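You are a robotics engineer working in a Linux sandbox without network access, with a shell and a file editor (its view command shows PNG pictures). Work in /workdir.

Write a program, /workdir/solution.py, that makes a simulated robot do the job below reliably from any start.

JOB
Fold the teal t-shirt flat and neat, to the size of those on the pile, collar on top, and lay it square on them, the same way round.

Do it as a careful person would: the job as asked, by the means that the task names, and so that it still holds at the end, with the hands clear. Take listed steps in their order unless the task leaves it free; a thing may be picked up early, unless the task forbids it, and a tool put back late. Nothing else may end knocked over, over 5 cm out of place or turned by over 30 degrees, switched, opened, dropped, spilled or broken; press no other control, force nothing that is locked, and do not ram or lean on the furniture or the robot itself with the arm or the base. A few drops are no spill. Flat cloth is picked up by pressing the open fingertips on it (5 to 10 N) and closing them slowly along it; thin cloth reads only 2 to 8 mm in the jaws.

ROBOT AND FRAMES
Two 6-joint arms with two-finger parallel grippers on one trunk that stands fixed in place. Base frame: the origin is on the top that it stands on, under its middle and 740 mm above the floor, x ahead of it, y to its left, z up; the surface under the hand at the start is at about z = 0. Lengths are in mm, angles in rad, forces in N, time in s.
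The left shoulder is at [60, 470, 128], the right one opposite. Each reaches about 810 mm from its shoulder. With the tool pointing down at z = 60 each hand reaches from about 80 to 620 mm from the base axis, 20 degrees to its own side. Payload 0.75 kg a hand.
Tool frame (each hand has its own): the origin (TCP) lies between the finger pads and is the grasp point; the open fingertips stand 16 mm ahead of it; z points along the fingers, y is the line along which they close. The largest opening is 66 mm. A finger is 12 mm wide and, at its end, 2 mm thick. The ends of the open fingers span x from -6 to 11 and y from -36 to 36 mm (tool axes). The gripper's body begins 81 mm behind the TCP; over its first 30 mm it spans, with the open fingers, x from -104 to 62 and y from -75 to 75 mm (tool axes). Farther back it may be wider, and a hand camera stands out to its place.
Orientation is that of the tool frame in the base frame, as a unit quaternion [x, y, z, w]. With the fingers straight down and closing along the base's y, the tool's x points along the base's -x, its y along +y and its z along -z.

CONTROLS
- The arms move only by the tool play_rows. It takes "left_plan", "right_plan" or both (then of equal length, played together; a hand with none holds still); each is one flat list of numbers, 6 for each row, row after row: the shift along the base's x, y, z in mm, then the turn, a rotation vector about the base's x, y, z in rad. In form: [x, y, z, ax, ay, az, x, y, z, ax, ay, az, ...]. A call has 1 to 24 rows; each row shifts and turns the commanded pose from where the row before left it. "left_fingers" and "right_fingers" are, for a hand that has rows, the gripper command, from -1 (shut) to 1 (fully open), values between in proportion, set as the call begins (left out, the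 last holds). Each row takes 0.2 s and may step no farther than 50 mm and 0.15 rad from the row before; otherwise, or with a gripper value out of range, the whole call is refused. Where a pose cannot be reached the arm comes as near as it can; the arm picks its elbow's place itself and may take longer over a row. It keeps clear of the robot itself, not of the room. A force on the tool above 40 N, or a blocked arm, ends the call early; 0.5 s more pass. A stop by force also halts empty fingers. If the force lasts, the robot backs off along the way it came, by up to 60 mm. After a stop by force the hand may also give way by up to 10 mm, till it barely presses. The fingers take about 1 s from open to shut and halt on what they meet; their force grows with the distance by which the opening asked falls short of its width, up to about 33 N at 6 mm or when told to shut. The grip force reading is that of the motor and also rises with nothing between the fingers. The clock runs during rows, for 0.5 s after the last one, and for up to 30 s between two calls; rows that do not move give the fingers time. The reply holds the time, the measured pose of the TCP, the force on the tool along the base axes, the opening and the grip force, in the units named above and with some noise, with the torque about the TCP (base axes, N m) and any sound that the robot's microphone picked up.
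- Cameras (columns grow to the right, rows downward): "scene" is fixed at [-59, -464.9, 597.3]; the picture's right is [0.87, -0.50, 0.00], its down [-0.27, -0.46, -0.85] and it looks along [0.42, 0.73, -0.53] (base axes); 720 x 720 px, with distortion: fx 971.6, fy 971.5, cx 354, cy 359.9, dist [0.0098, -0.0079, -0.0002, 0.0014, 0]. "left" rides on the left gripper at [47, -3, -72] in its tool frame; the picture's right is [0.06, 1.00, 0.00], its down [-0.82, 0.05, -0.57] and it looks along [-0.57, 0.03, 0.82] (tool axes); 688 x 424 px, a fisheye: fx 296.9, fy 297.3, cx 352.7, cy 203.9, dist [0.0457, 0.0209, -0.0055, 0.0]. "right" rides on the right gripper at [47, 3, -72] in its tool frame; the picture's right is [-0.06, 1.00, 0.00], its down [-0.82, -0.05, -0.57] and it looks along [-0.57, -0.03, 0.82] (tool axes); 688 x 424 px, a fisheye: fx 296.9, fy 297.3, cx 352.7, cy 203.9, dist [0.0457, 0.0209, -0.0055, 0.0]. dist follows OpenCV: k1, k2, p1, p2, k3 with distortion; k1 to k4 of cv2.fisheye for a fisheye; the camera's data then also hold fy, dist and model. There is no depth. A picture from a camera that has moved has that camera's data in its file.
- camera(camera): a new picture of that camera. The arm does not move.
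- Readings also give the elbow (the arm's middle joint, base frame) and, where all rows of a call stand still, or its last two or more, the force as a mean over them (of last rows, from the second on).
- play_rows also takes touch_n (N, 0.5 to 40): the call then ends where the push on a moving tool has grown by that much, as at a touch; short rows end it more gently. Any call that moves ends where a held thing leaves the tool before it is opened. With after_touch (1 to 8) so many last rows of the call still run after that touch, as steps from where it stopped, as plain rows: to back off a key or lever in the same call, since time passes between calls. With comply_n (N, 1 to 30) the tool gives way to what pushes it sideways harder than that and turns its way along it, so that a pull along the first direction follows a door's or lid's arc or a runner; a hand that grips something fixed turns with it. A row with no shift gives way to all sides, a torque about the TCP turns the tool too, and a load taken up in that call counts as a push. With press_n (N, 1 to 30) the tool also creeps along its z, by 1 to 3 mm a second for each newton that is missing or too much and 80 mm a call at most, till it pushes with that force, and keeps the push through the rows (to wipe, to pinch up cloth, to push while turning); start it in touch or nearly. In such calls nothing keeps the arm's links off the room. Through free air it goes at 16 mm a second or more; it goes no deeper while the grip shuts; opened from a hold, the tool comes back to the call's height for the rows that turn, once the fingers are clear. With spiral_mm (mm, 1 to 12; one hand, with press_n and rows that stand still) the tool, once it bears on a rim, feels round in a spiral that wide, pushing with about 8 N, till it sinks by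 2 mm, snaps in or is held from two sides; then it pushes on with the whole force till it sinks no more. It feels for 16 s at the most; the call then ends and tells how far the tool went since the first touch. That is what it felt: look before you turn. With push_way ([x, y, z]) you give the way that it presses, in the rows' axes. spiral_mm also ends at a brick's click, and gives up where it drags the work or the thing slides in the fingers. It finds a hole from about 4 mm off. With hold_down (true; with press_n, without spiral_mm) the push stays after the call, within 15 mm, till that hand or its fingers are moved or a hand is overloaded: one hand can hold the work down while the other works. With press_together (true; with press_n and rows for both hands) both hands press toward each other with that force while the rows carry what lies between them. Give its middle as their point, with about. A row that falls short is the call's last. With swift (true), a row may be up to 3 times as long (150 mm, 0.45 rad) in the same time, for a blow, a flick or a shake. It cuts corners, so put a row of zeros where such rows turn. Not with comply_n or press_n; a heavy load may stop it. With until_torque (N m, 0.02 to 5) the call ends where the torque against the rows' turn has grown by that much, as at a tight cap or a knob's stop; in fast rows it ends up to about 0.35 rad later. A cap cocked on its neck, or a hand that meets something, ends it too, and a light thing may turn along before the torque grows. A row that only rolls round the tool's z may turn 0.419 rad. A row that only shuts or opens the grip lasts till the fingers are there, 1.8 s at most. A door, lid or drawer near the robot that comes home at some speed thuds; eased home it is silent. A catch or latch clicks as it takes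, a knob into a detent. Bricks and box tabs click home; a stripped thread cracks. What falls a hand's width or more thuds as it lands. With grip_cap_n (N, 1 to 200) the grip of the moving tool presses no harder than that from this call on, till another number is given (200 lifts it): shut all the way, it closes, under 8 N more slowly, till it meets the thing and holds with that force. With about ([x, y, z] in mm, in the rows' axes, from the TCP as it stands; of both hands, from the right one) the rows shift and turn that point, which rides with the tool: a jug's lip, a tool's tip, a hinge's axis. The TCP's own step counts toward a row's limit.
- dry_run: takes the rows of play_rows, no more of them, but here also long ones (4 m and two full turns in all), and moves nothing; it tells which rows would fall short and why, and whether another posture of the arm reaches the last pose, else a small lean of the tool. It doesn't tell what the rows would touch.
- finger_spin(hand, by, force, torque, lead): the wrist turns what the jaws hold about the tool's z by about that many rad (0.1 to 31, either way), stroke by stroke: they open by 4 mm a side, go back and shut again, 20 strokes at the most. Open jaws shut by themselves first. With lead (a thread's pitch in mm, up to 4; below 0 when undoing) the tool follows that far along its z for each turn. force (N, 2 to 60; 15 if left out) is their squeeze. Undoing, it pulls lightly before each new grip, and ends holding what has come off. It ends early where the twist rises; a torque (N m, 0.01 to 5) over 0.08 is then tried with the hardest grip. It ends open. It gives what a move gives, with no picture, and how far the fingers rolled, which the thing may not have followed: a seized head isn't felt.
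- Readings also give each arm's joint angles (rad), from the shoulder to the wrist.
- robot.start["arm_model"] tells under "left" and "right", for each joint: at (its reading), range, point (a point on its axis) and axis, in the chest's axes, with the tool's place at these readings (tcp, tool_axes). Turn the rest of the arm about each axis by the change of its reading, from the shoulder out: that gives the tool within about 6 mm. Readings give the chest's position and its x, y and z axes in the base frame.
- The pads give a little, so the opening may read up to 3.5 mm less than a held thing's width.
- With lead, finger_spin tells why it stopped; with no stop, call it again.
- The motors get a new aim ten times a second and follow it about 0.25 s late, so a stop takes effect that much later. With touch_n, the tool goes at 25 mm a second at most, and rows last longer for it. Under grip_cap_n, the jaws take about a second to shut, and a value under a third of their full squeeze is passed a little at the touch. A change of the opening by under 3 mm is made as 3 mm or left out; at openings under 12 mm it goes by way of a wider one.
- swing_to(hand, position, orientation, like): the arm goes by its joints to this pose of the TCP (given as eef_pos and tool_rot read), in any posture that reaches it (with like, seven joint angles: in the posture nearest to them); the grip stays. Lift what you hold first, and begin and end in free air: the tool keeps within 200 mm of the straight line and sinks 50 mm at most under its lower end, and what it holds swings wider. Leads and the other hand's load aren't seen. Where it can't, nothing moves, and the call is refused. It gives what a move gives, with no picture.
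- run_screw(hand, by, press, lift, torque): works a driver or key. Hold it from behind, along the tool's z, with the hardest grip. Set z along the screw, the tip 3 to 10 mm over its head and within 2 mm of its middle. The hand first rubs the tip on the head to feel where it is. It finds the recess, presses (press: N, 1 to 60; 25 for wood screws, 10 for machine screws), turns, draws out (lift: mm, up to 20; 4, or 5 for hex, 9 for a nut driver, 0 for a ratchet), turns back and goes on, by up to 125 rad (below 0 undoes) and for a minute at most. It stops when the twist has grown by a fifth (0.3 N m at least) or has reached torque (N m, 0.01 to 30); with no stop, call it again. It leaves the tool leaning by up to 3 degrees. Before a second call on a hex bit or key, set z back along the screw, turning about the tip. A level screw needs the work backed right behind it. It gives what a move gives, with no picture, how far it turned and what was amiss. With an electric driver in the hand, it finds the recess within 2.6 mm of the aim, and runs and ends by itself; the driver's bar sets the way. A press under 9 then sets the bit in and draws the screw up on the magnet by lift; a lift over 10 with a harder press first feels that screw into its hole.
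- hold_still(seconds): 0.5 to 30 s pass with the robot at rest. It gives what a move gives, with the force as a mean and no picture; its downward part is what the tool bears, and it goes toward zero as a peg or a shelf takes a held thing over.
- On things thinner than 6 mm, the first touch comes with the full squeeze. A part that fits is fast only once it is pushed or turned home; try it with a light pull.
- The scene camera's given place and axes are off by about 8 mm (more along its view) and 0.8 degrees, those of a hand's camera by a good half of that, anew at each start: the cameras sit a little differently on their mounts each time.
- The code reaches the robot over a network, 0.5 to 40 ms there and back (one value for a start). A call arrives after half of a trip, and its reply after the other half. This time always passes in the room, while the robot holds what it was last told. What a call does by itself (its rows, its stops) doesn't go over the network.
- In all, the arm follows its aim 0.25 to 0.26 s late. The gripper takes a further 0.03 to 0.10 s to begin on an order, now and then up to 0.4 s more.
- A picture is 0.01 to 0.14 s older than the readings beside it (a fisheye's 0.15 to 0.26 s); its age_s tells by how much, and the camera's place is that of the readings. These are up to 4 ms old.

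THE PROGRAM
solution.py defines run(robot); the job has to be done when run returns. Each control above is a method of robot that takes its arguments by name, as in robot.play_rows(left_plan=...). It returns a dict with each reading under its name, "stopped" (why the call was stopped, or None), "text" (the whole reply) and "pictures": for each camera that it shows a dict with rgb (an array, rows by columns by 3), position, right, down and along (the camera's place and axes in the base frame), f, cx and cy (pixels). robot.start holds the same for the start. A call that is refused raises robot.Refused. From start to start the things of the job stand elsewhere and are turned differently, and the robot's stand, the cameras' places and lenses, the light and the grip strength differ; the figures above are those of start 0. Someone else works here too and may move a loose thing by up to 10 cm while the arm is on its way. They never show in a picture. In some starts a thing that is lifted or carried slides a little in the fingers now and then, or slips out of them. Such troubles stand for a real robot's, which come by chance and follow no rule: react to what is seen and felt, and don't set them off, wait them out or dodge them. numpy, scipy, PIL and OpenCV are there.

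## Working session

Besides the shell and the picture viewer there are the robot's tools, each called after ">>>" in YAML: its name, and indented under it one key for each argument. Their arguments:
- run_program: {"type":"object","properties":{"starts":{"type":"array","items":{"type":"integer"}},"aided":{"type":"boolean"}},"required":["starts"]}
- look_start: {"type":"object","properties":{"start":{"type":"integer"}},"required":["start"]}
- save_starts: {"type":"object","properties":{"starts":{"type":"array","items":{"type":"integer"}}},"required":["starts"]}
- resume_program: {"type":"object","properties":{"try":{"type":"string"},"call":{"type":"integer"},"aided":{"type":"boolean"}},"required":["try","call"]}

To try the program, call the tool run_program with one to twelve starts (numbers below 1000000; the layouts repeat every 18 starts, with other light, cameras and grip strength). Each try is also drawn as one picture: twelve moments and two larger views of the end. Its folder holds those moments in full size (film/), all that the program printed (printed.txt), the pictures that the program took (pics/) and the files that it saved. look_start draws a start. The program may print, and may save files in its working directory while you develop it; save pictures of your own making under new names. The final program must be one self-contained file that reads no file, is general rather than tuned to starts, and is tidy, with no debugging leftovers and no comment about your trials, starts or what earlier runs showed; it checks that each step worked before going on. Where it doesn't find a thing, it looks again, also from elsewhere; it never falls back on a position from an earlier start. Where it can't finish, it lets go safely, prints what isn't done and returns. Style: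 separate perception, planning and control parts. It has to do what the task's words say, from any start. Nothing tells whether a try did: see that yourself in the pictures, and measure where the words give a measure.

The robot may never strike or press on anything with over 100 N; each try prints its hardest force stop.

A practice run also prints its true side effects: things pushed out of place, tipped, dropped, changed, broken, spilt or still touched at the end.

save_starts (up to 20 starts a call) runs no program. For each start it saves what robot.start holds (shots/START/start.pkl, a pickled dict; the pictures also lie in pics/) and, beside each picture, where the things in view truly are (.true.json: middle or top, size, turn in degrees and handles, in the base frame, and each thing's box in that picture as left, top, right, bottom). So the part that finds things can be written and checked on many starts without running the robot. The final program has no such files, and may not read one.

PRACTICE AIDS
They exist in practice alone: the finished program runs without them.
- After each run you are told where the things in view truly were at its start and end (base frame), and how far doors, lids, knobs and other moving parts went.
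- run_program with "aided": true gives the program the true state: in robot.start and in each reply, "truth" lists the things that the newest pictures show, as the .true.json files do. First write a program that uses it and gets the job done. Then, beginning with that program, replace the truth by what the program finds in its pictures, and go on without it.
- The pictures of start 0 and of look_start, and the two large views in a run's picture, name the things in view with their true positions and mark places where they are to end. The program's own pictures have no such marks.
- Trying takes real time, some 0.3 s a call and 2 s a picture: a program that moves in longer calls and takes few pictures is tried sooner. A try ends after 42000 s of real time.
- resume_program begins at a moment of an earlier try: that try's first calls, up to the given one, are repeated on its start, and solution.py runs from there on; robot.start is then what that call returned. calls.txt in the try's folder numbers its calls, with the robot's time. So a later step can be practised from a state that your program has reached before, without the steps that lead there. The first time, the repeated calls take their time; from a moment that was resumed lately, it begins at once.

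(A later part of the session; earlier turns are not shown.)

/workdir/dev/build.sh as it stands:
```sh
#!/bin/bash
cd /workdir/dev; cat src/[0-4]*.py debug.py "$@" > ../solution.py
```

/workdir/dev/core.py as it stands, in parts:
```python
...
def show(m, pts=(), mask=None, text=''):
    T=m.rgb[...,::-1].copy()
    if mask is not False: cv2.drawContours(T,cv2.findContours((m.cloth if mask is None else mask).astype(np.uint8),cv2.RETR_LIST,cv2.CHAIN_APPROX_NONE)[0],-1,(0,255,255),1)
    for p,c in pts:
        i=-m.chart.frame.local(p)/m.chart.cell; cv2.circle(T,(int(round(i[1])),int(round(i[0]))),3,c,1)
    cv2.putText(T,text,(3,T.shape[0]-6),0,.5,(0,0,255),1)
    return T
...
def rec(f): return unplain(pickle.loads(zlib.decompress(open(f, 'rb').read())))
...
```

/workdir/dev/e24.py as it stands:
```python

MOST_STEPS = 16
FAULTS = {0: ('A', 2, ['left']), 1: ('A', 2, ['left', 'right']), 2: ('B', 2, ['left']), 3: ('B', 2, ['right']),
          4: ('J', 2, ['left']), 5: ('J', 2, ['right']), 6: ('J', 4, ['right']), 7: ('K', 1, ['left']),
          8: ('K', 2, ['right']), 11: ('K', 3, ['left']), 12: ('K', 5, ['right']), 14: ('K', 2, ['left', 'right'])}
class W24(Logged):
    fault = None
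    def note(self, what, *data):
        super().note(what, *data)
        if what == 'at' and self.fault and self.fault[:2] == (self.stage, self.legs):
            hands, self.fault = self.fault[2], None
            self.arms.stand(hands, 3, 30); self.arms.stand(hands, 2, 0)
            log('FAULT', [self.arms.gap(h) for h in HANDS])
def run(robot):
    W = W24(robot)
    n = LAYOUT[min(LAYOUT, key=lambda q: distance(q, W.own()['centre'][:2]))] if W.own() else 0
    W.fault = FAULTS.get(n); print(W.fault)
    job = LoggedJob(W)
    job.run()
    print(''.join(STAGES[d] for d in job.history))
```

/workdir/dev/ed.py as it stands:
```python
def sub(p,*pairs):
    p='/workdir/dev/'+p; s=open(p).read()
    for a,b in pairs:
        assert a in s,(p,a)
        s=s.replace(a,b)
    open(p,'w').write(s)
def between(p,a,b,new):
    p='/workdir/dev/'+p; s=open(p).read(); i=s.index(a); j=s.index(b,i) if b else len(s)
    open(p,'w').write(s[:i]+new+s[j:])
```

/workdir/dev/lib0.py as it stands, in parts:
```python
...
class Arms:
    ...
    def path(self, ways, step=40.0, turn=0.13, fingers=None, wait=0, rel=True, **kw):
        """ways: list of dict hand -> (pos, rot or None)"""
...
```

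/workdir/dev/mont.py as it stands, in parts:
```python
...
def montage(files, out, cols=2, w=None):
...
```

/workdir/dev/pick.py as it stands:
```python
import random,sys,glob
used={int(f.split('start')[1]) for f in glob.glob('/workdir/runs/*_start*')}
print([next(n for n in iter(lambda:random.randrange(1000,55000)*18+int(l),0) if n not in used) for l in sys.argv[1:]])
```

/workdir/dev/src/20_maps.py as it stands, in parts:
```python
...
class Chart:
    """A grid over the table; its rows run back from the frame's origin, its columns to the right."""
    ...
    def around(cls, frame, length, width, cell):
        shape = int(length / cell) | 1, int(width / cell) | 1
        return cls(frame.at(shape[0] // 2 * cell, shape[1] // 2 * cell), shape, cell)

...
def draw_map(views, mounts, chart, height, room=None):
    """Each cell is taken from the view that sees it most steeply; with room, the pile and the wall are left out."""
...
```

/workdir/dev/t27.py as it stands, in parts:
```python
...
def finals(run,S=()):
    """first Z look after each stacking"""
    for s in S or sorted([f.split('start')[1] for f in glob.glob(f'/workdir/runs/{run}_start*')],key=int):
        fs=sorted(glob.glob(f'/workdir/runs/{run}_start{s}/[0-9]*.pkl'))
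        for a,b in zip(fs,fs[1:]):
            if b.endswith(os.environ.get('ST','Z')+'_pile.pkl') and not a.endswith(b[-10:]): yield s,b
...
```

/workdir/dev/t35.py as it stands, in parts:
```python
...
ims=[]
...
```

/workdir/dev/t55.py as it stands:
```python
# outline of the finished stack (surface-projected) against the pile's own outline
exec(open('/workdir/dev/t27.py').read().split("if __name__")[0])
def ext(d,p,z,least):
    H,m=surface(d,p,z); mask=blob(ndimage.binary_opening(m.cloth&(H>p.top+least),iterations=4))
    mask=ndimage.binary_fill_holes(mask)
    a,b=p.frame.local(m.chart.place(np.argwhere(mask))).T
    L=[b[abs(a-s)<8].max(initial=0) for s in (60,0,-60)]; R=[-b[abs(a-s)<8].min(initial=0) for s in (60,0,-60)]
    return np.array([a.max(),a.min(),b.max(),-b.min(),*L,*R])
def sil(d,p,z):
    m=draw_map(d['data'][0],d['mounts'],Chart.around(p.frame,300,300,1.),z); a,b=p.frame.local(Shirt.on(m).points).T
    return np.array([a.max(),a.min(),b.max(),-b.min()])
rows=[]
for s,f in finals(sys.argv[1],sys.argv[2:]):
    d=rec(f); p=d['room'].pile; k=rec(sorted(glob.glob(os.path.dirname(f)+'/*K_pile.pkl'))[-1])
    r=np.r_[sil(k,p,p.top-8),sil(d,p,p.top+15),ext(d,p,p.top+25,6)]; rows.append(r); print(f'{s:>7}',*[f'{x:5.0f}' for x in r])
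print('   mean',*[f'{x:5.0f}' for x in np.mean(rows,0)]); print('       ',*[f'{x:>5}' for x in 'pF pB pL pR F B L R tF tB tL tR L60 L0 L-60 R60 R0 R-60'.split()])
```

>>> run_program:
  starts: [614056,117944,276023,35508,163094,723939,487404,803432,811389,774567,70663,355877]

```text
start 614056: the program ran to its end; ended at 395 s after 215 calls; force stops 0; side effects: none; picture: runs/038_start614056/film.png
truly, at the start (base frame, mm): teal t-shirt middle [330.0, 46.0, 23.0], its own corners (two of the hem, then the upper outer ends) [[301.0, 64.0, -1.0], [290.0, 41.0, -1.0], [338.0, -44.0, -1.0], [241.0, 125.0, -1.0]], the middle of its top edge [346.0, 91.0, -1.0], 25% lying open; folded teal t-shirt middle [182.0, -222.0, 47.0]; folded teal t-shirt middle [188.0, -221.0, 27.0]; folded teal t-shirt middle [181.0, -217.0, 7.0]; lint roller middle [597.0, 482.0, 23.0], turned -91.0 degrees
truly, at the end (base frame, mm): teal t-shirt middle [173.0, -221.0, 58.0], its own corners (two of the hem, then the upper outer ends) [[267.0, -161.0, 63.0], [251.0, -245.0, 55.0], [179.0, -160.0, 64.0], [217.0, -242.0, 55.0]], the middle of its top edge [279.0, -180.0, 63.0], 26% lying open; folded teal t-shirt middle [178.0, -224.0, 38.0]; folded teal t-shirt middle [187.0, -222.0, 22.0]; folded teal t-shirt middle [180.0, -218.0, 6.0]; sticky notes middle [448.0, -517.0, 3.0], turned -108.0 degrees
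Done.

start 117944: the program ran to its end; ended at 395 s after 216 calls; force stops 0; side effects: none; picture: runs/038_start117944/film.png
truly, at the start (base frame, mm): teal t-shirt middle [205.0, 139.0, 19.0], its own corners (two of the hem, then the upper outer ends) [[174.0, 154.0, -4.0], [165.0, 131.0, -4.0], [219.0, 49.0, -5.0], [110.0, 211.0, -5.0]], the middle of its top edge [217.0, 185.0, -4.0], 25% lying open; sticky notes middle [572.0, -338.0, -1.0], turned -88.0 degrees; lint roller middle [379.0, 654.0, 20.0], turned -71.0 degrees; folded teal t-shirt middle [134.0, -185.0, 43.0]; folded teal t-shirt middle [140.0, -185.0, 23.0]; folded teal t-shirt middle [133.0, -180.0, 4.0]
truly, at the end (base frame, mm): teal t-shirt middle [123.0, -178.0, 56.0], its own corners (two of the hem, then the upper outer ends) [[222.0, -138.0, 57.0], [243.0, -215.0, 54.0], [130.0, -113.0, 64.0], [168.0, -226.0, 54.0]], the middle of its top edge [231.0, -166.0, 55.0], 25% lying open; folded teal t-shirt middle [132.0, -185.0, 37.0]; folded teal t-shirt middle [139.0, -185.0, 21.0]; folded teal t-shirt middle [133.0, -180.0, 3.0]; sticky notes middle [572.0, -338.0, -1.0], turned -88.0 degrees; lint roller middle [379.0, 654.0, 20.0], turned -71.0 degrees
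Done.

start 276023: the program ran to its end; ended at 404 s after 215 calls; force stops 0; side effects: none; picture: runs/038_start276023/film.png
truly, at the start (base frame, mm): teal t-shirt middle [327.0, 42.0, 22.0], its own corners (two of the hem, then the upper outer ends) [[301.0, 64.0, -1.0], [286.0, 43.0, -1.0], [322.0, -48.0, -2.0], [250.0, 133.0, -2.0]], the middle of its top edge [349.0, 85.0, -1.0], 25% lying open; folded teal t-shirt middle [103.0, -193.0, 46.0]; folded teal t-shirt middle [109.0, -195.0, 26.0]; folded teal t-shirt middle [104.0, -188.0, 7.0]; lint roller middle [592.0, 510.0, 23.0], turned -89.0 degrees
truly, at the end (base frame, mm): teal t-shirt middle [92.0, -189.0, 58.0], its own corners (two of the hem, then the upper outer ends) [[169.0, -176.0, 62.0], [162.0, -272.0, 60.0], [126.0, -132.0, 60.0], [117.0, -245.0, 58.0]], the middle of its top edge [204.0, -211.0, 58.0], 25% lying open; folded teal t-shirt middle [100.0, -192.0, 40.0]; folded teal t-shirt middle [108.0, -194.0, 23.0]; folded teal t-shirt middle [103.0, -188.0, 6.0]; sticky notes middle [463.0, -492.0, 2.0], turned -106.0 degrees
Done.

start 35508: the program ran to its end; ended at 398 s after 216 calls; force stops 0; side effects: none; picture: runs/038_start35508/film.png
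truly, at the start (base frame, mm): teal t-shirt middle [327.0, 69.0, 19.0], its own corners (two of the hem, then the upper outer ends) [[304.0, 94.0, -4.0], [287.0, 75.0, -4.0], [311.0, -20.0, -5.0], [261.0, 168.0, -5.0]], the middle of its top edge [354.0, 109.0, -4.0], 25% lying open; folded teal t-shirt middle [131.0, -211.0, 43.0]; folded teal t-shirt middle [136.0, -214.0, 23.0]; folded teal t-shirt middle [132.0, -207.0, 4.0]
truly, at the end (base frame, mm): teal t-shirt middle [120.0, -210.0, 56.0], its own corners (two of the hem, then the upper outer ends) [[232.0, -209.0, 56.0], [172.0, -288.0, 58.0], [184.0, -214.0, 62.0], [152.0, -255.0, 53.0]], the middle of its top edge [223.0, -248.0, 55.0], 28% lying open; folded teal t-shirt middle [128.0, -210.0, 37.0]; folded teal t-shirt middle [135.0, -214.0, 20.0]; folded teal t-shirt middle [132.0, -207.0, 3.0]; sticky notes middle [418.0, -502.0, -1.0], turned -108.0 degrees
Done.

start 163094: the program ran to its end; ended at 398 s after 215 calls; force stops 0; side effects: none; picture: runs/038_start163094/film.png
truly, at the start (base frame, mm): teal t-shirt middle [317.0, 104.0, 15.0], its own corners (two of the hem, then the upper outer ends) [[284.0, 115.0, -8.0], [278.0, 90.0, -8.0], [343.0, 17.0, -8.0], [213.0, 162.0, -9.0]], the middle of its top edge [322.0, 151.0, -8.0], 25% lying open; folded teal t-shirt middle [186.0, -223.0, 39.0]; folded teal t-shirt middle [192.0, -222.0, 20.0]; folded teal t-shirt middle [185.0, -218.0, 0.0]; lint roller middle [533.0, 557.0, 16.0], turned -83.0 degrees
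truly, at the end (base frame, mm): teal t-shirt middle [180.0, -225.0, 51.0], its own corners (two of the hem, then the upper outer ends) [[278.0, -182.0, 53.0], [289.0, -247.0, 46.0], [217.0, -169.0, 57.0], [230.0, -257.0, 47.0]], the middle of its top edge [290.0, -202.0, 55.0], 26% lying open; folded teal t-shirt middle [183.0, -223.0, 32.0]; folded teal t-shirt middle [191.0, -223.0, 15.0]; folded teal t-shirt middle [184.0, -218.0, -1.0]; sticky notes middle [520.0, -452.0, -5.0], turned -100.0 degrees
Done.

start 723939: the program ran to its end; ended at 391 s after 213 calls; force stops 0; side effects: none; picture: runs/038_start723939/film.png
truly, at the start (base frame, mm): teal t-shirt middle [342.0, 35.0, 22.0], its own corners (two of the hem, then the upper outer ends) [[313.0, 53.0, -1.0], [302.0, 30.0, -1.0], [350.0, -55.0, -2.0], [253.0, 114.0, -2.0]], the middle of its top edge [358.0, 80.0, -1.0], 25% lying open; folded teal t-shirt middle [95.0, -226.0, 46.0]; folded teal t-shirt middle [100.0, -229.0, 26.0]; folded teal t-shirt middle [97.0, -221.0, 7.0]; lint roller middle [570.0, 469.0, 23.0], turned -87.0 degrees
truly, at the end (base frame, mm): teal t-shirt middle [84.0, -223.0, 60.0], its own corners (two of the hem, then the upper outer ends) [[191.0, -222.0, 59.0], [157.0, -303.0, 59.0], [146.0, -191.0, 62.0], [111.0, -270.0, 64.0]], the middle of its top edge [186.0, -272.0, 58.0], 27% lying open; folded teal t-shirt middle [91.0, -225.0, 40.0]; folded teal t-shirt middle [98.0, -229.0, 23.0]; folded teal t-shirt middle [96.0, -221.0, 6.0]; lint roller middle [570.0, 469.0, 23.0], turned -87.0 degrees; sticky notes middle [475.0, -536.0, 2.0], turned -104.0 degrees
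Done.

start 487404: the program ran to its end; ended at 400 s after 215 calls; force stops 0; side effects: none; picture: runs/038_start487404/film.png
truly, at the start (base frame, mm): teal t-shirt middle [312.0, 22.0, 24.0], its own corners (two of the hem, then the upper outer ends) [[281.0, 36.0, 1.0], [272.0, 12.0, 1.0], [329.0, -67.0, 1.0], [214.0, 90.0, 1.0]], the middle of its top edge [322.0, 68.0, 1.0], 25% lying open; folded teal t-shirt middle [137.0, -228.0, 49.0]; folded teal t-shirt middle [143.0, -226.0, 29.0]; folded teal t-shirt middle [135.0, -223.0, 9.0]; lint roller middle [503.0, 508.0, 25.0], turned -78.0 degrees
truly, at the end (base frame, mm): teal t-shirt middle [119.0, -231.0, 60.0], its own corners (two of the hem, then the upper outer ends) [[201.0, -156.0, 64.0], [236.0, -245.0, 58.0], [102.0, -173.0, 61.0], [140.0, -223.0, 51.0]], the middle of its top edge [219.0, -176.0, 60.0], 27% lying open; folded teal t-shirt middle [130.0, -230.0, 41.0]; folded teal t-shirt middle [141.0, -227.0, 25.0]; folded teal t-shirt middle [134.0, -224.0, 8.0]; lint roller middle [503.0, 508.0, 25.0], turned -78.0 degrees; sticky notes middle [565.0, -501.0, 5.0], turned -95.0 degrees
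Done.

start 803432: the program ran to its end; ended at 397 s after 215 calls; force stops 0; side effects: none; picture: runs/038_start803432/film.png
truly, at the start (base frame, mm): teal t-shirt middle [220.0, 99.0, 19.0], its own corners (two of the hem, then the upper outer ends) [[187.0, 108.0, -5.0], [182.0, 83.0, -5.0], [250.0, 14.0, -5.0], [113.0, 152.0, -5.0]], the middle of its top edge [223.0, 147.0, -5.0], 25% lying open; folded teal t-shirt middle [119.0, -206.0, 43.0]; folded teal t-shirt middle [125.0, -204.0, 23.0]; lint roller middle [466.0, 535.0, 19.0], turned -76.0 degrees; folded teal t-shirt middle [117.0, -201.0, 3.0]
truly, at the end (base frame, mm): teal t-shirt middle [107.0, -213.0, 55.0], its own corners (two of the hem, then the upper outer ends) [[151.0, -151.0, 62.0], [218.0, -215.0, 58.0], [118.0, -156.0, 71.0], [164.0, -203.0, 52.0]], the middle of its top edge [213.0, -185.0, 53.0], 25% lying open; folded teal t-shirt middle [114.0, -208.0, 35.0]; folded teal t-shirt middle [123.0, -205.0, 19.0]; folded teal t-shirt middle [116.0, -202.0, 2.0]; lint roller middle [466.0, 535.0, 19.0], turned -76.0 degrees; sticky notes middle [567.0, -470.0, -1.0], turned -93.0 degrees
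Done.

start 811389: the program ran to its end; ended at 406 s after 214 calls; force stops 0; side effects: none; picture: runs/038_start811389/film.png
truly, at the start (base frame, mm): teal t-shirt middle [220.0, 105.0, 19.0], its own corners (two of the hem, then the upper outer ends) [[186.0, 105.0, -4.0], [188.0, 80.0, -4.0], [274.0, 33.0, -5.0], [102.0, 125.0, -5.0]], the middle of its top edge [209.0, 152.0, -4.0], 25% lying open; folded teal t-shirt middle [153.0, -257.0, 43.0]; folded teal t-shirt middle [159.0, -260.0, 23.0]; folded teal t-shirt middle [155.0, -252.0, 4.0]; lint roller middle [439.0, 562.0, 20.0], turned -75.0 degrees
truly, at the end (base frame, mm): teal t-shirt middle [149.0, -245.0, 55.0], its own corners (two of the hem, then the upper outer ends) [[252.0, -272.0, 55.0], [220.0, -310.0, 53.0], [200.0, -209.0, 59.0], [171.0, -292.0, 51.0]], the middle of its top edge [258.0, -275.0, 63.0], 25% lying open; folded teal t-shirt middle [149.0, -255.0, 35.0]; folded teal t-shirt middle [156.0, -259.0, 19.0]; folded teal t-shirt middle [154.0, -252.0, 2.0]; lint roller middle [439.0, 562.0, 20.0], turned -75.0 degrees; sticky notes middle [560.0, -441.0, -1.0], turned -92.0 degrees
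Done.

start 774567: the program ran to its end; ended at 397 s after 215 calls; force stops 0; side effects: none; picture: runs/038_start774567/film.png
truly, at the start (base frame, mm): teal t-shirt middle [335.0, 42.0, 25.0], its own corners (two of the hem, then the upper outer ends) [[303.0, 54.0, 1.0], [296.0, 30.0, 1.0], [359.0, -45.0, 1.0], [233.0, 103.0, 1.0]], the middle of its top edge [342.0, 89.0, 1.0], 25% lying open; folded teal t-shirt middle [85.0, -235.0, 49.0]; folded teal t-shirt middle [91.0, -238.0, 29.0]; folded teal t-shirt middle [87.0, -231.0, 9.0]; lint roller middle [595.0, 490.0, 25.0], turned -91.0 degrees
truly, at the end (base frame, mm): teal t-shirt middle [65.0, -228.0, 62.0], its own corners (two of the hem, then the upper outer ends) [[166.0, -245.0, 58.0], [138.0, -263.0, 70.0], [107.0, -198.0, 61.0], [97.0, -256.0, 59.0]], the middle of its top edge [158.0, -269.0, 58.0], 24% lying open; folded teal t-shirt middle [83.0, -234.0, 43.0]; folded teal t-shirt middle [90.0, -238.0, 26.0]; folded teal t-shirt middle [86.0, -231.0, 9.0]; sticky notes middle [442.0, -509.0, 5.0], turned -108.0 degrees
Done.

start 70663: the program ran to its end; ended at 388 s after 215 calls; force stops 0; side effects: none; picture: runs/038_start70663/film.png
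truly, at the start (base frame, mm): teal t-shirt middle [286.0, -5.0, 24.0], its own corners (two of the hem, then the upper outer ends) [[261.0, 18.0, 1.0], [245.0, -2.0, 1.0], [275.0, -95.0, 0.0], [215.0, 89.0, 0.0]], the middle of its top edge [310.0, 36.0, 1.0], 25% lying open; folded teal t-shirt middle [135.0, -244.0, 48.0]; folded teal t-shirt middle [141.0, -246.0, 28.0]; folded teal t-shirt middle [136.0, -239.0, 9.0]; lint roller middle [591.0, 396.0, 25.0], turned -93.0 degrees
truly, at the end (base frame, mm): teal t-shirt middle [122.0, -241.0, 60.0], its own corners (two of the hem, then the upper outer ends) [[245.0, -245.0, 62.0], [205.0, -311.0, 63.0], [156.0, -188.0, 60.0], [126.0, -317.0, 63.0]], the middle of its top edge [229.0, -250.0, 69.0], 26% lying open; folded teal t-shirt middle [133.0, -243.0, 42.0]; folded teal t-shirt middle [140.0, -246.0, 25.0]; folded teal t-shirt middle [136.0, -239.0, 8.0]; lint roller middle [591.0, 396.0, 25.0], turned -93.0 degrees; sticky notes middle [393.0, -594.0, 4.0], turned -110.0 degrees
Done.

start 355877: the program ran to its end; ended at 392 s after 213 calls; force stops 0; side effects: none; picture: runs/038_start355877/film.png
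truly, at the start (base frame, mm): teal t-shirt middle [322.0, 146.0, 19.0], its own corners (two of the hem, then the upper outer ends) [[301.0, 173.0, -4.0], [282.0, 156.0, -4.0], [295.0, 59.0, -4.0], [267.0, 252.0, -4.0]], the middle of its top edge [352.0, 182.0, -4.0], 25% lying open; folded teal t-shirt middle [192.0, -158.0, 44.0]; folded teal t-shirt middle [198.0, -157.0, 24.0]; folded teal t-shirt middle [190.0, -154.0, 4.0]; lint roller middle [526.0, 564.0, 20.0], turned -85.0 degrees
truly, at the end (base frame, mm): teal t-shirt middle [187.0, -160.0, 54.0], its own corners (two of the hem, then the upper outer ends) [[276.0, -104.0, 60.0], [282.0, -164.0, 59.0], [196.0, -94.0, 59.0], [229.0, -220.0, 53.0]], the middle of its top edge [288.0, -118.0, 57.0], 25% lying open; folded teal t-shirt middle [189.0, -159.0, 36.0]; folded teal t-shirt middle [197.0, -158.0, 20.0]; folded teal t-shirt middle [190.0, -154.0, 3.0]; sticky notes middle [475.0, -445.0, 0.0], turned -102.0 degrees; lint roller middle [526.0, 564.0, 20.0], turned -85.0 degrees
Done.
```

```bash
cd /workdir/dev; cat t61.py; head -3 truth035.txt; python3 ev.py 038; python3 t55.py 038; python3 t27.py 038
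```

```text
# truth (typed in) in the pile's frame
exec(open('/workdir/dev/core.py').read())
run=sys.argv[1]; R=[]
for l in open(f'truth{run}.txt'):
    s,*v=l.split(); v=np.array(v,float).reshape(-1,2)
    p=rec(glob.glob(f'/workdir/runs/{run}_start{s}/*Z_pile.pkl')[0])['room'].pile
    f=Frame(v[6],p.frame.angle); L=f.local(v)
    r=np.r_[p.frame.angle,L[0],L[5],L[5][1]-L[0][1],L[1],L[2],L[3],L[4],-L[7]]; R.append(r)
    print(f'{s:>7}',*[f'{x:5.0f}' for x in r])
print('   mean',*[f'{x:5.0f}' for x in np.mean(R,0)]); print('     sd',*[f'{x:5.0f}' for x in np.std(R,0)])
print('       ',*[f'{x:>5}' for x in 'ang midA midB nA nB n-mid hLa hLb hRa hRb s1a s1b s2a s2b pmA pmB'.split()])
624996 126 -230 208 -182 229 -222 136 -171 166 -204 232 -182 133 -230 137 -228
343047 147 -251 239 -281 203 -323 217 -233 168 -264 255 -282 148 -255 153 -257
947507 206 -163 264 -72 332 -148 201 -110 264 -164 292 -96 212 -158 213 -156
[('117944', 43), ('163094', 43), ('276023', 43), ('t35508', 43), ('355877', 43), ('487404', 43), ('614056', 43), ('t70663', 43), ('723939', 43), ('774567', 43), ('803432', 43), ('811389', 43)]
  35508   112  -112    95    92   113  -120    95   105   113  -119    94    97    94    89    90    97    94    83
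  70663   114  -110    94    93   110  -116    88   101   111  -107    89   100    85    89    86    96    93    87
 117944   112  -112    92    95   111  -111    97    93   110  -113    98    90    98    94    86    89    81    80
 163094   111  -111    92    94   114  -109    91    98   114  -103    87    99    86    87    82    93    90    85
 276023   113  -110    94    93   116  -111    88    94   116   -95    83    96    81    81    83    93    91    78
 355877   113  -110    91    94   118  -106    82    94   119  -106    80    94    77    76    76    93    87    79
 487404   111  -111    93    93   112  -122    91    99   113  -117    91    98    90    88    82    98    87    88
 614056   112  -111    95    92   115  -114    92    84   117  -111    95    87    91    94    91    87    84    81
 723939   113  -111    92    95   112  -117    91   104   112  -119    92   108    80    87    79   105   101    90
 774567   114  -110    93    94   111  -121    85    91   110  -100    83    94    79    80    81    94    86    78
 803432   113  -110    94    93   109  -115    86   102   109  -117    81   101    79    77    77    98   100    89
 811389   112  -112    95    93   114  -113    99    82   115  -111   101    85    97    94    91    83    79    79
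   mean   113  -111    93    93   113  -115    90    96   113  -110    90    96    86    86    84    94    89    83
           pF    pB    pL    pR     F     B     L     R    tF    tB    tL    tR   L60    L0  L-60   R60    R0  R-60
35508 L12 h[14 18 26] sd 3.8 print [-3  1] 0 err 13
70663 L13 h[13 19 25] sd 5.4 print [-4  7] 0 err 9
117944 L8 h[14 19 25] sd 3.6 print [ 0 -1] -1 err 5
163094 L14 h[14 17 26] sd 4.0 print [ 0 -4] 0 err 7
276023 L11 h[14 20 26] sd 4.0 print [ 4 -8] -2 err 12
355877 L17 h[12 18 24] sd 4.1 print [4 2] 0 err 11
487404 L0 h[11 18 26] sd 4.7 print [-5  4] 6 err 16
614056 L4 h[13 17 23] sd 3.8 print [2 7] 1 err 9
723939 L15 h[14 20 32] sd 7.2 print [  0 -16] -2 err 20
774567 L9 h[12 20 30] sd 6.0 print [-3 -8] -5 err 18
803432 L2 h[12 22 34] sd 7.2 print [ -4 -17] -4 err 24
811389 L3 h[11 22 30] sd 5.4 print [ 1 14] 4 err 21
```

View /workdir/tmp/m.jpg

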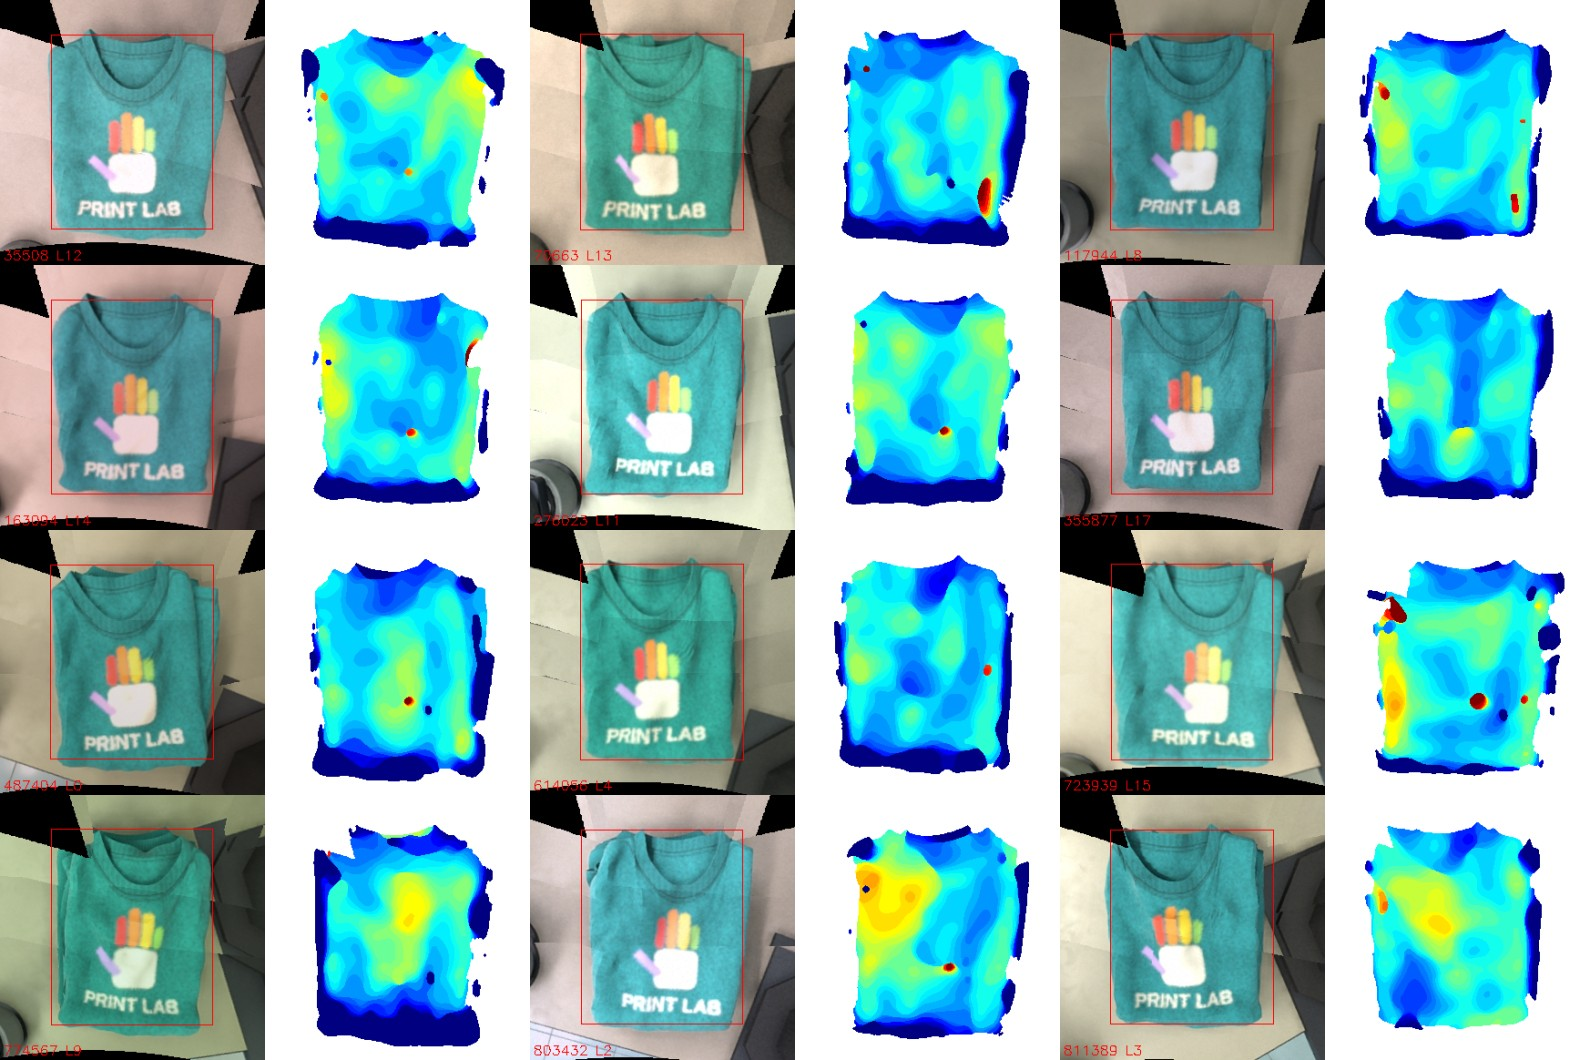

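```bash
cd /workdir/dev; cat > truth038.txt <<'EOF'
614056 173 -221 267 -161 251 -245 179 -160 217 -242 279 -180 178 -224 182 -222
117944 123 -178 222 -138 243 -215 130 -113 168 -226 231 -166 132 -185 134 -185
276023 92 -189 169 -176 162 -272 126 -132 117 -245 204 -211 100 -192 103 -193
35508 120 -210 232 -209 172 -288 184 -214 152 -255 223 -248 128 -210 131 -211
163094 180 -225 278 -182 289 -247 217 -169 230 -257 290 -202 183 -223 186 -223
723939 84 -223 191 -222 157 -303 146 -191 111 -270 186 -272 91 -225 95 -226
487404 119 -231 201 -156 236 -245 102 -173 140 -223 219 -176 130 -230 137 -228
803432 107 -213 151 -151 218 -215 118 -156 164 -203 213 -185 114 -208 119 -206
811389 149 -245 252 -272 220 -310 200 -209 171 -292 258 -275 149 -255 153 -257
774567 65 -228 166 -245 138 -263 107 -198 97 -256 158 -269 83 -234 85 -235
70663 122 -241 245 -245 205 -311 156 -188 126 -317 229 -250 133 -243 135 -244
355877 187 -160 276 -104 282 -164 196 -94 229 -220 288 -118 189 -159 192 -158
EOF
python3 t61.py 038; python3 t61.py 035 | tail -3; python3 t61.py 033 | tail -3; cat t35.py; python3 t35.py 038; cp ../tmp/m.jpg ../tmp/strips.jpg
cat > t76.py <<'EOF'
# large views of some finals
__name__='x'; exec(open('/workdir/dev/t27.py').read()); ims=[]
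for s,f in finals(sys.argv[1],sys.argv[2:]):
    d=rec(f); p=d['room'].pile; ch=Chart.around(p.frame,280,260,0.5)
    im=show(draw_map(d['data'][0][1:],d['mounts'],ch,p.top+10),[],False,s); g=cv2.createCLAHE(3,(4,4)).apply(im[...,1]); im=cv2.cvtColor(g,cv2.COLOR_GRAY2BGR)
    for b in range(-100,101,20): cv2.line(im,(260-2*b,0),(260-2*b,12),(0,0,255)); cv2.line(im,(260-2*b,276),(260-2*b,284),(0,0,255))
    ims.append(im)
montage(ims,'/workdir/tmp/m.jpg',3,520)
EOF
python3 t76.py 038 774567 487404 803432 723939 811389 355877
```

```text
 614056    16    -4     4   109    14    10   103    36    64   -40    19    61    33   -28    -4    -1
 117944     8    -8     8   101     5    -3    96    34   106   -45     8    72    30   -46    -2     0
 276023    -9    -8     2   106    -2    -4    66    27    74   -69    16    63    25   -50    -3     1
  35508   -20    -8    -3   102    -3    -0    97    37    68   -58    54    15    38   -34    -3    -0
 163094    11    -3    -1   109     0     2   101    22    99   -44    44    47    40   -42    -3     1
 723939   -21    -7    -1   106   -10    -9    92    39    90   -49    39    51    35   -35    -4    -0
 487404    22   -11     3   103    17    14    94    42    93   -54    -5    63    12     3    -7     1
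 803432    21    -8    -2   101   -14   -12    55    40    95   -44    22    47    48   -13    -5    -0
 811389   -23    -4     9   108    24    15   101    25    87   -23    29    62    35   -25    -4     0
 774567   -17   -19     0    82   -12   -12    83    14    61   -12    12    41    20   -17    -2     0
  70663   -13   -11    -1    95    15    15   110    23    85   -50    10    59    10   -74    -2     1
 355877    19    -2    -0   107     7     7   100    24    86   -35    28    59    18   -71    -3     0
   mean    -0    -8     2   102     3     2    91    30    84   -44    23    53    29   -36    -4     0
     sd    17     4     4     7    12    10    15     8    14    15    16    14    11    21     1     0
          ang  midA  midB    nA    nB n-mid   hLa   hLb   hRa   hRb   s1a   s1b   s2a   s2b   pmA   pmB
   mean     7    -7     1   104     4     3    97    33    89   -51    33    45    33   -34    -4    -0
     sd    18     3     3     4     7     7     8    20     8    12    11     8     9    23     1     1
          ang  midA  midB    nA    nB n-mid   hLa   hLb   hRa   hRb   s1a   s1b   s2a   s2b   pmA   pmB
   mean     5    -9     2   103     7     5    94    27    80   -42    31    48    35   -36    -4    -0
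     sd    15     4     3     5     9     9    10    14     9    18     9     7     6    19     2     1
          ang  midA  midB    nA    nB n-mid   hLa   hLb   hRa   hRb   s1a   s1b   s2a   s2b   pmA   pmB
# first strips of a run
exec(open('/workdir/dev/core.py').read())
ims=[]
for D in sorted(glob.glob(f'/workdir/runs/{sys.argv[1]}_start*')):
    fs=sorted(glob.glob(D+'/*K_survey.pkl'))
    if not fs: continue
    for f in fs[:int(sys.argv[2]) if sys.argv[2:] else 1]:
        d=rec(f); m=survey_map(d); s=Shirt.on(m); p=d['room'].pile; c=find_chest(m,p); v=[l.strip()[8:] for l in open(D+'/log.txt') if l.startswith('variant')][:1]
        txt=f"{D[-6:]} {v} h{own(d)['top_z']-d['room'].table:.0f}" if own(d) else D[-6:]
        if c:
            a,b=c.local(s.points).T
            print(txt, 'len',[round(np.ptp(a[abs(b-l)<6])) if (abs(b-l)<6).any() else 0 for l in (-65,0,65)], f'err {strip_error(s,c,p):.0f}', str([s.sides(c,p.length/2-a).round().astype(int).tolist() for a in (50,130,220,300,390)]).replace(', ',','))
        else: print(txt,'no chest')
        ims.append(show(survey_map(d,Chart.around(Frame(s.points.mean(0),0.),500,330,1.25)),[],False,txt.replace("'",'')))
montage(ims,'/workdir/tmp/m.jpg',7 if len(ims)>12 else 6,230)
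117944 len [425, 421, 435] err 0 [[88,75],[92,77],[94,76],[90,76],[83,79]]
163094 len [425, 425, 437] err 0 [[78,83],[86,83],[90,80],[87,78],[84,77]]
276023 len [427, 419, 430] err 0 [[86,74],[90,77],[93,75],[88,76],[91,75]]
t35508 len [433, 425, 430] err 0 [[79,83],[88,81],[93,78],[92,75],[89,75]]
355877 len [430, 419, 431] err 0 [[72,82],[77,93],[85,80],[86,78],[88,79]]
487404 len [429, 426, 438] err 0 [[83,73],[90,75],[95,75],[93,75],[92,74]]
614056 len [433, 431, 442] err 0 [[77,85],[84,88],[88,82],[84,81],[83,82]]
t70663 len [426, 424, 439] err 0 [[78,81],[82,85],[86,81],[84,84],[82,85]]
723939 len [428, 426, 438] err 1 [[93,73],[98,72],[101,70],[99,69],[100,68]]
774567 len [426, 421, 422] err 0 [[79,78],[86,81],[91,73],[90,69],[95,67]]
803432 len [429, 427, 438] err 0 [[90,73],[94,75],[96,74],[97,72],[90,71]]
811389 len [429, 428, 439] err 0 [[75,88],[80,90],[80,84],[81,81],[84,79]]
```

View /workdir/tmp/m.jpg

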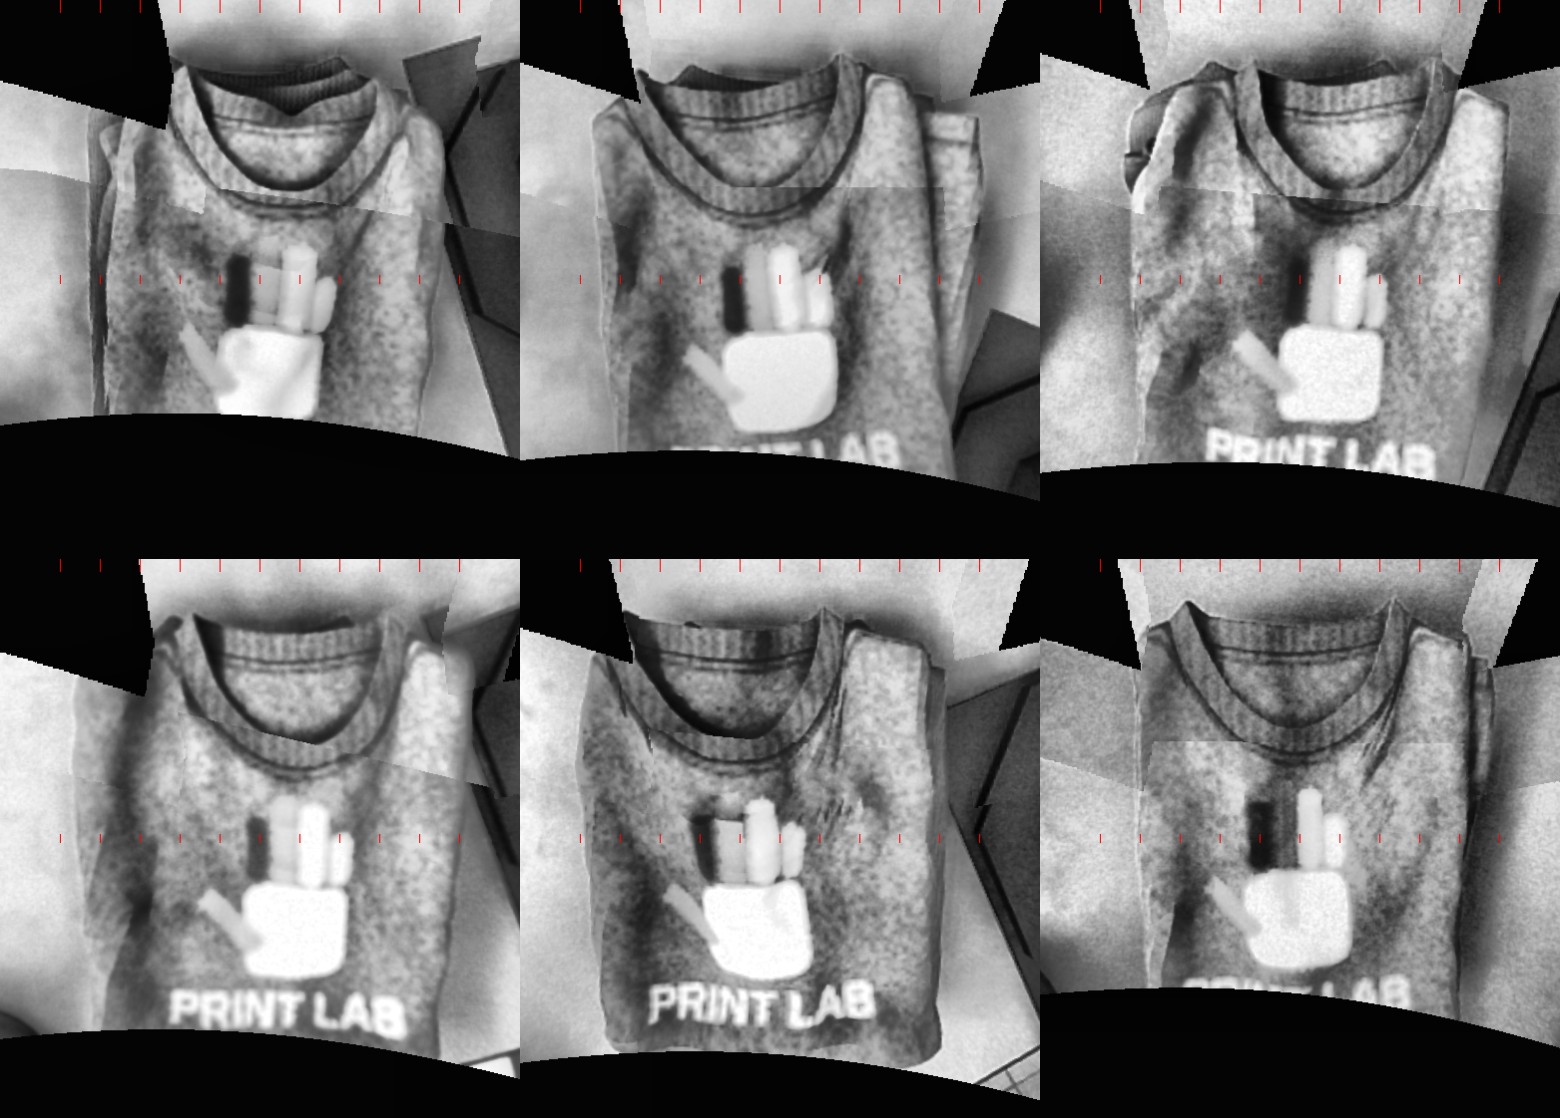

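View /workdir/tmp/strips.jpg

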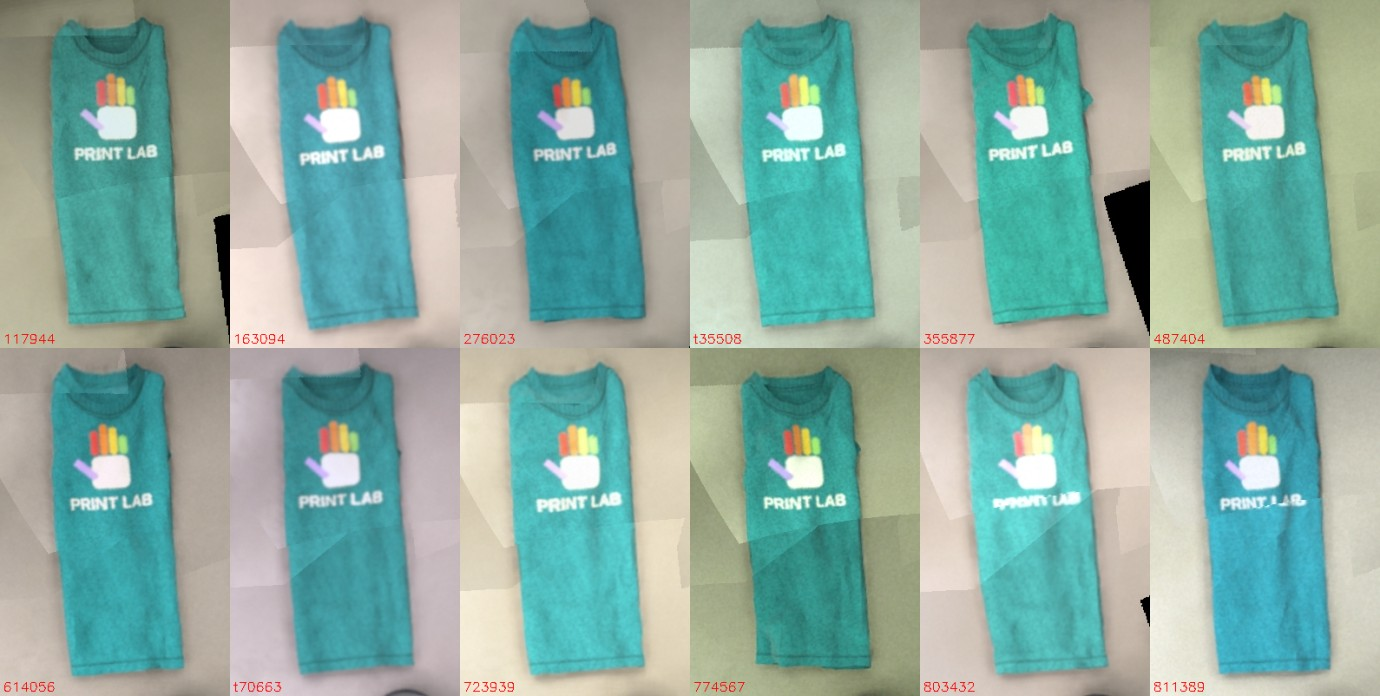

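```bash
cd /workdir/dev; cp -r src src_038
python3 - <<'EOF'
import sys; sys.path.insert(0,'/workdir/dev')
from ed import *
sub('e24.py',("MOST_STEPS = 16\n",""),("7: ('K', 1, ['left'])","7: ('J', 3, ['left'])"),("12: ('K', 5, ['right'])","12: ('K', 4, ['right'])"))
EOF
./build.sh e24.py; python3 pick.py 0 1 2 3 4 5 6 7 8 11 12 14
```

```text
[675522, 397531, 819164, 573033, 786298, 155291, 294918, 212785, 583190, 425135, 528222, 101066]
```

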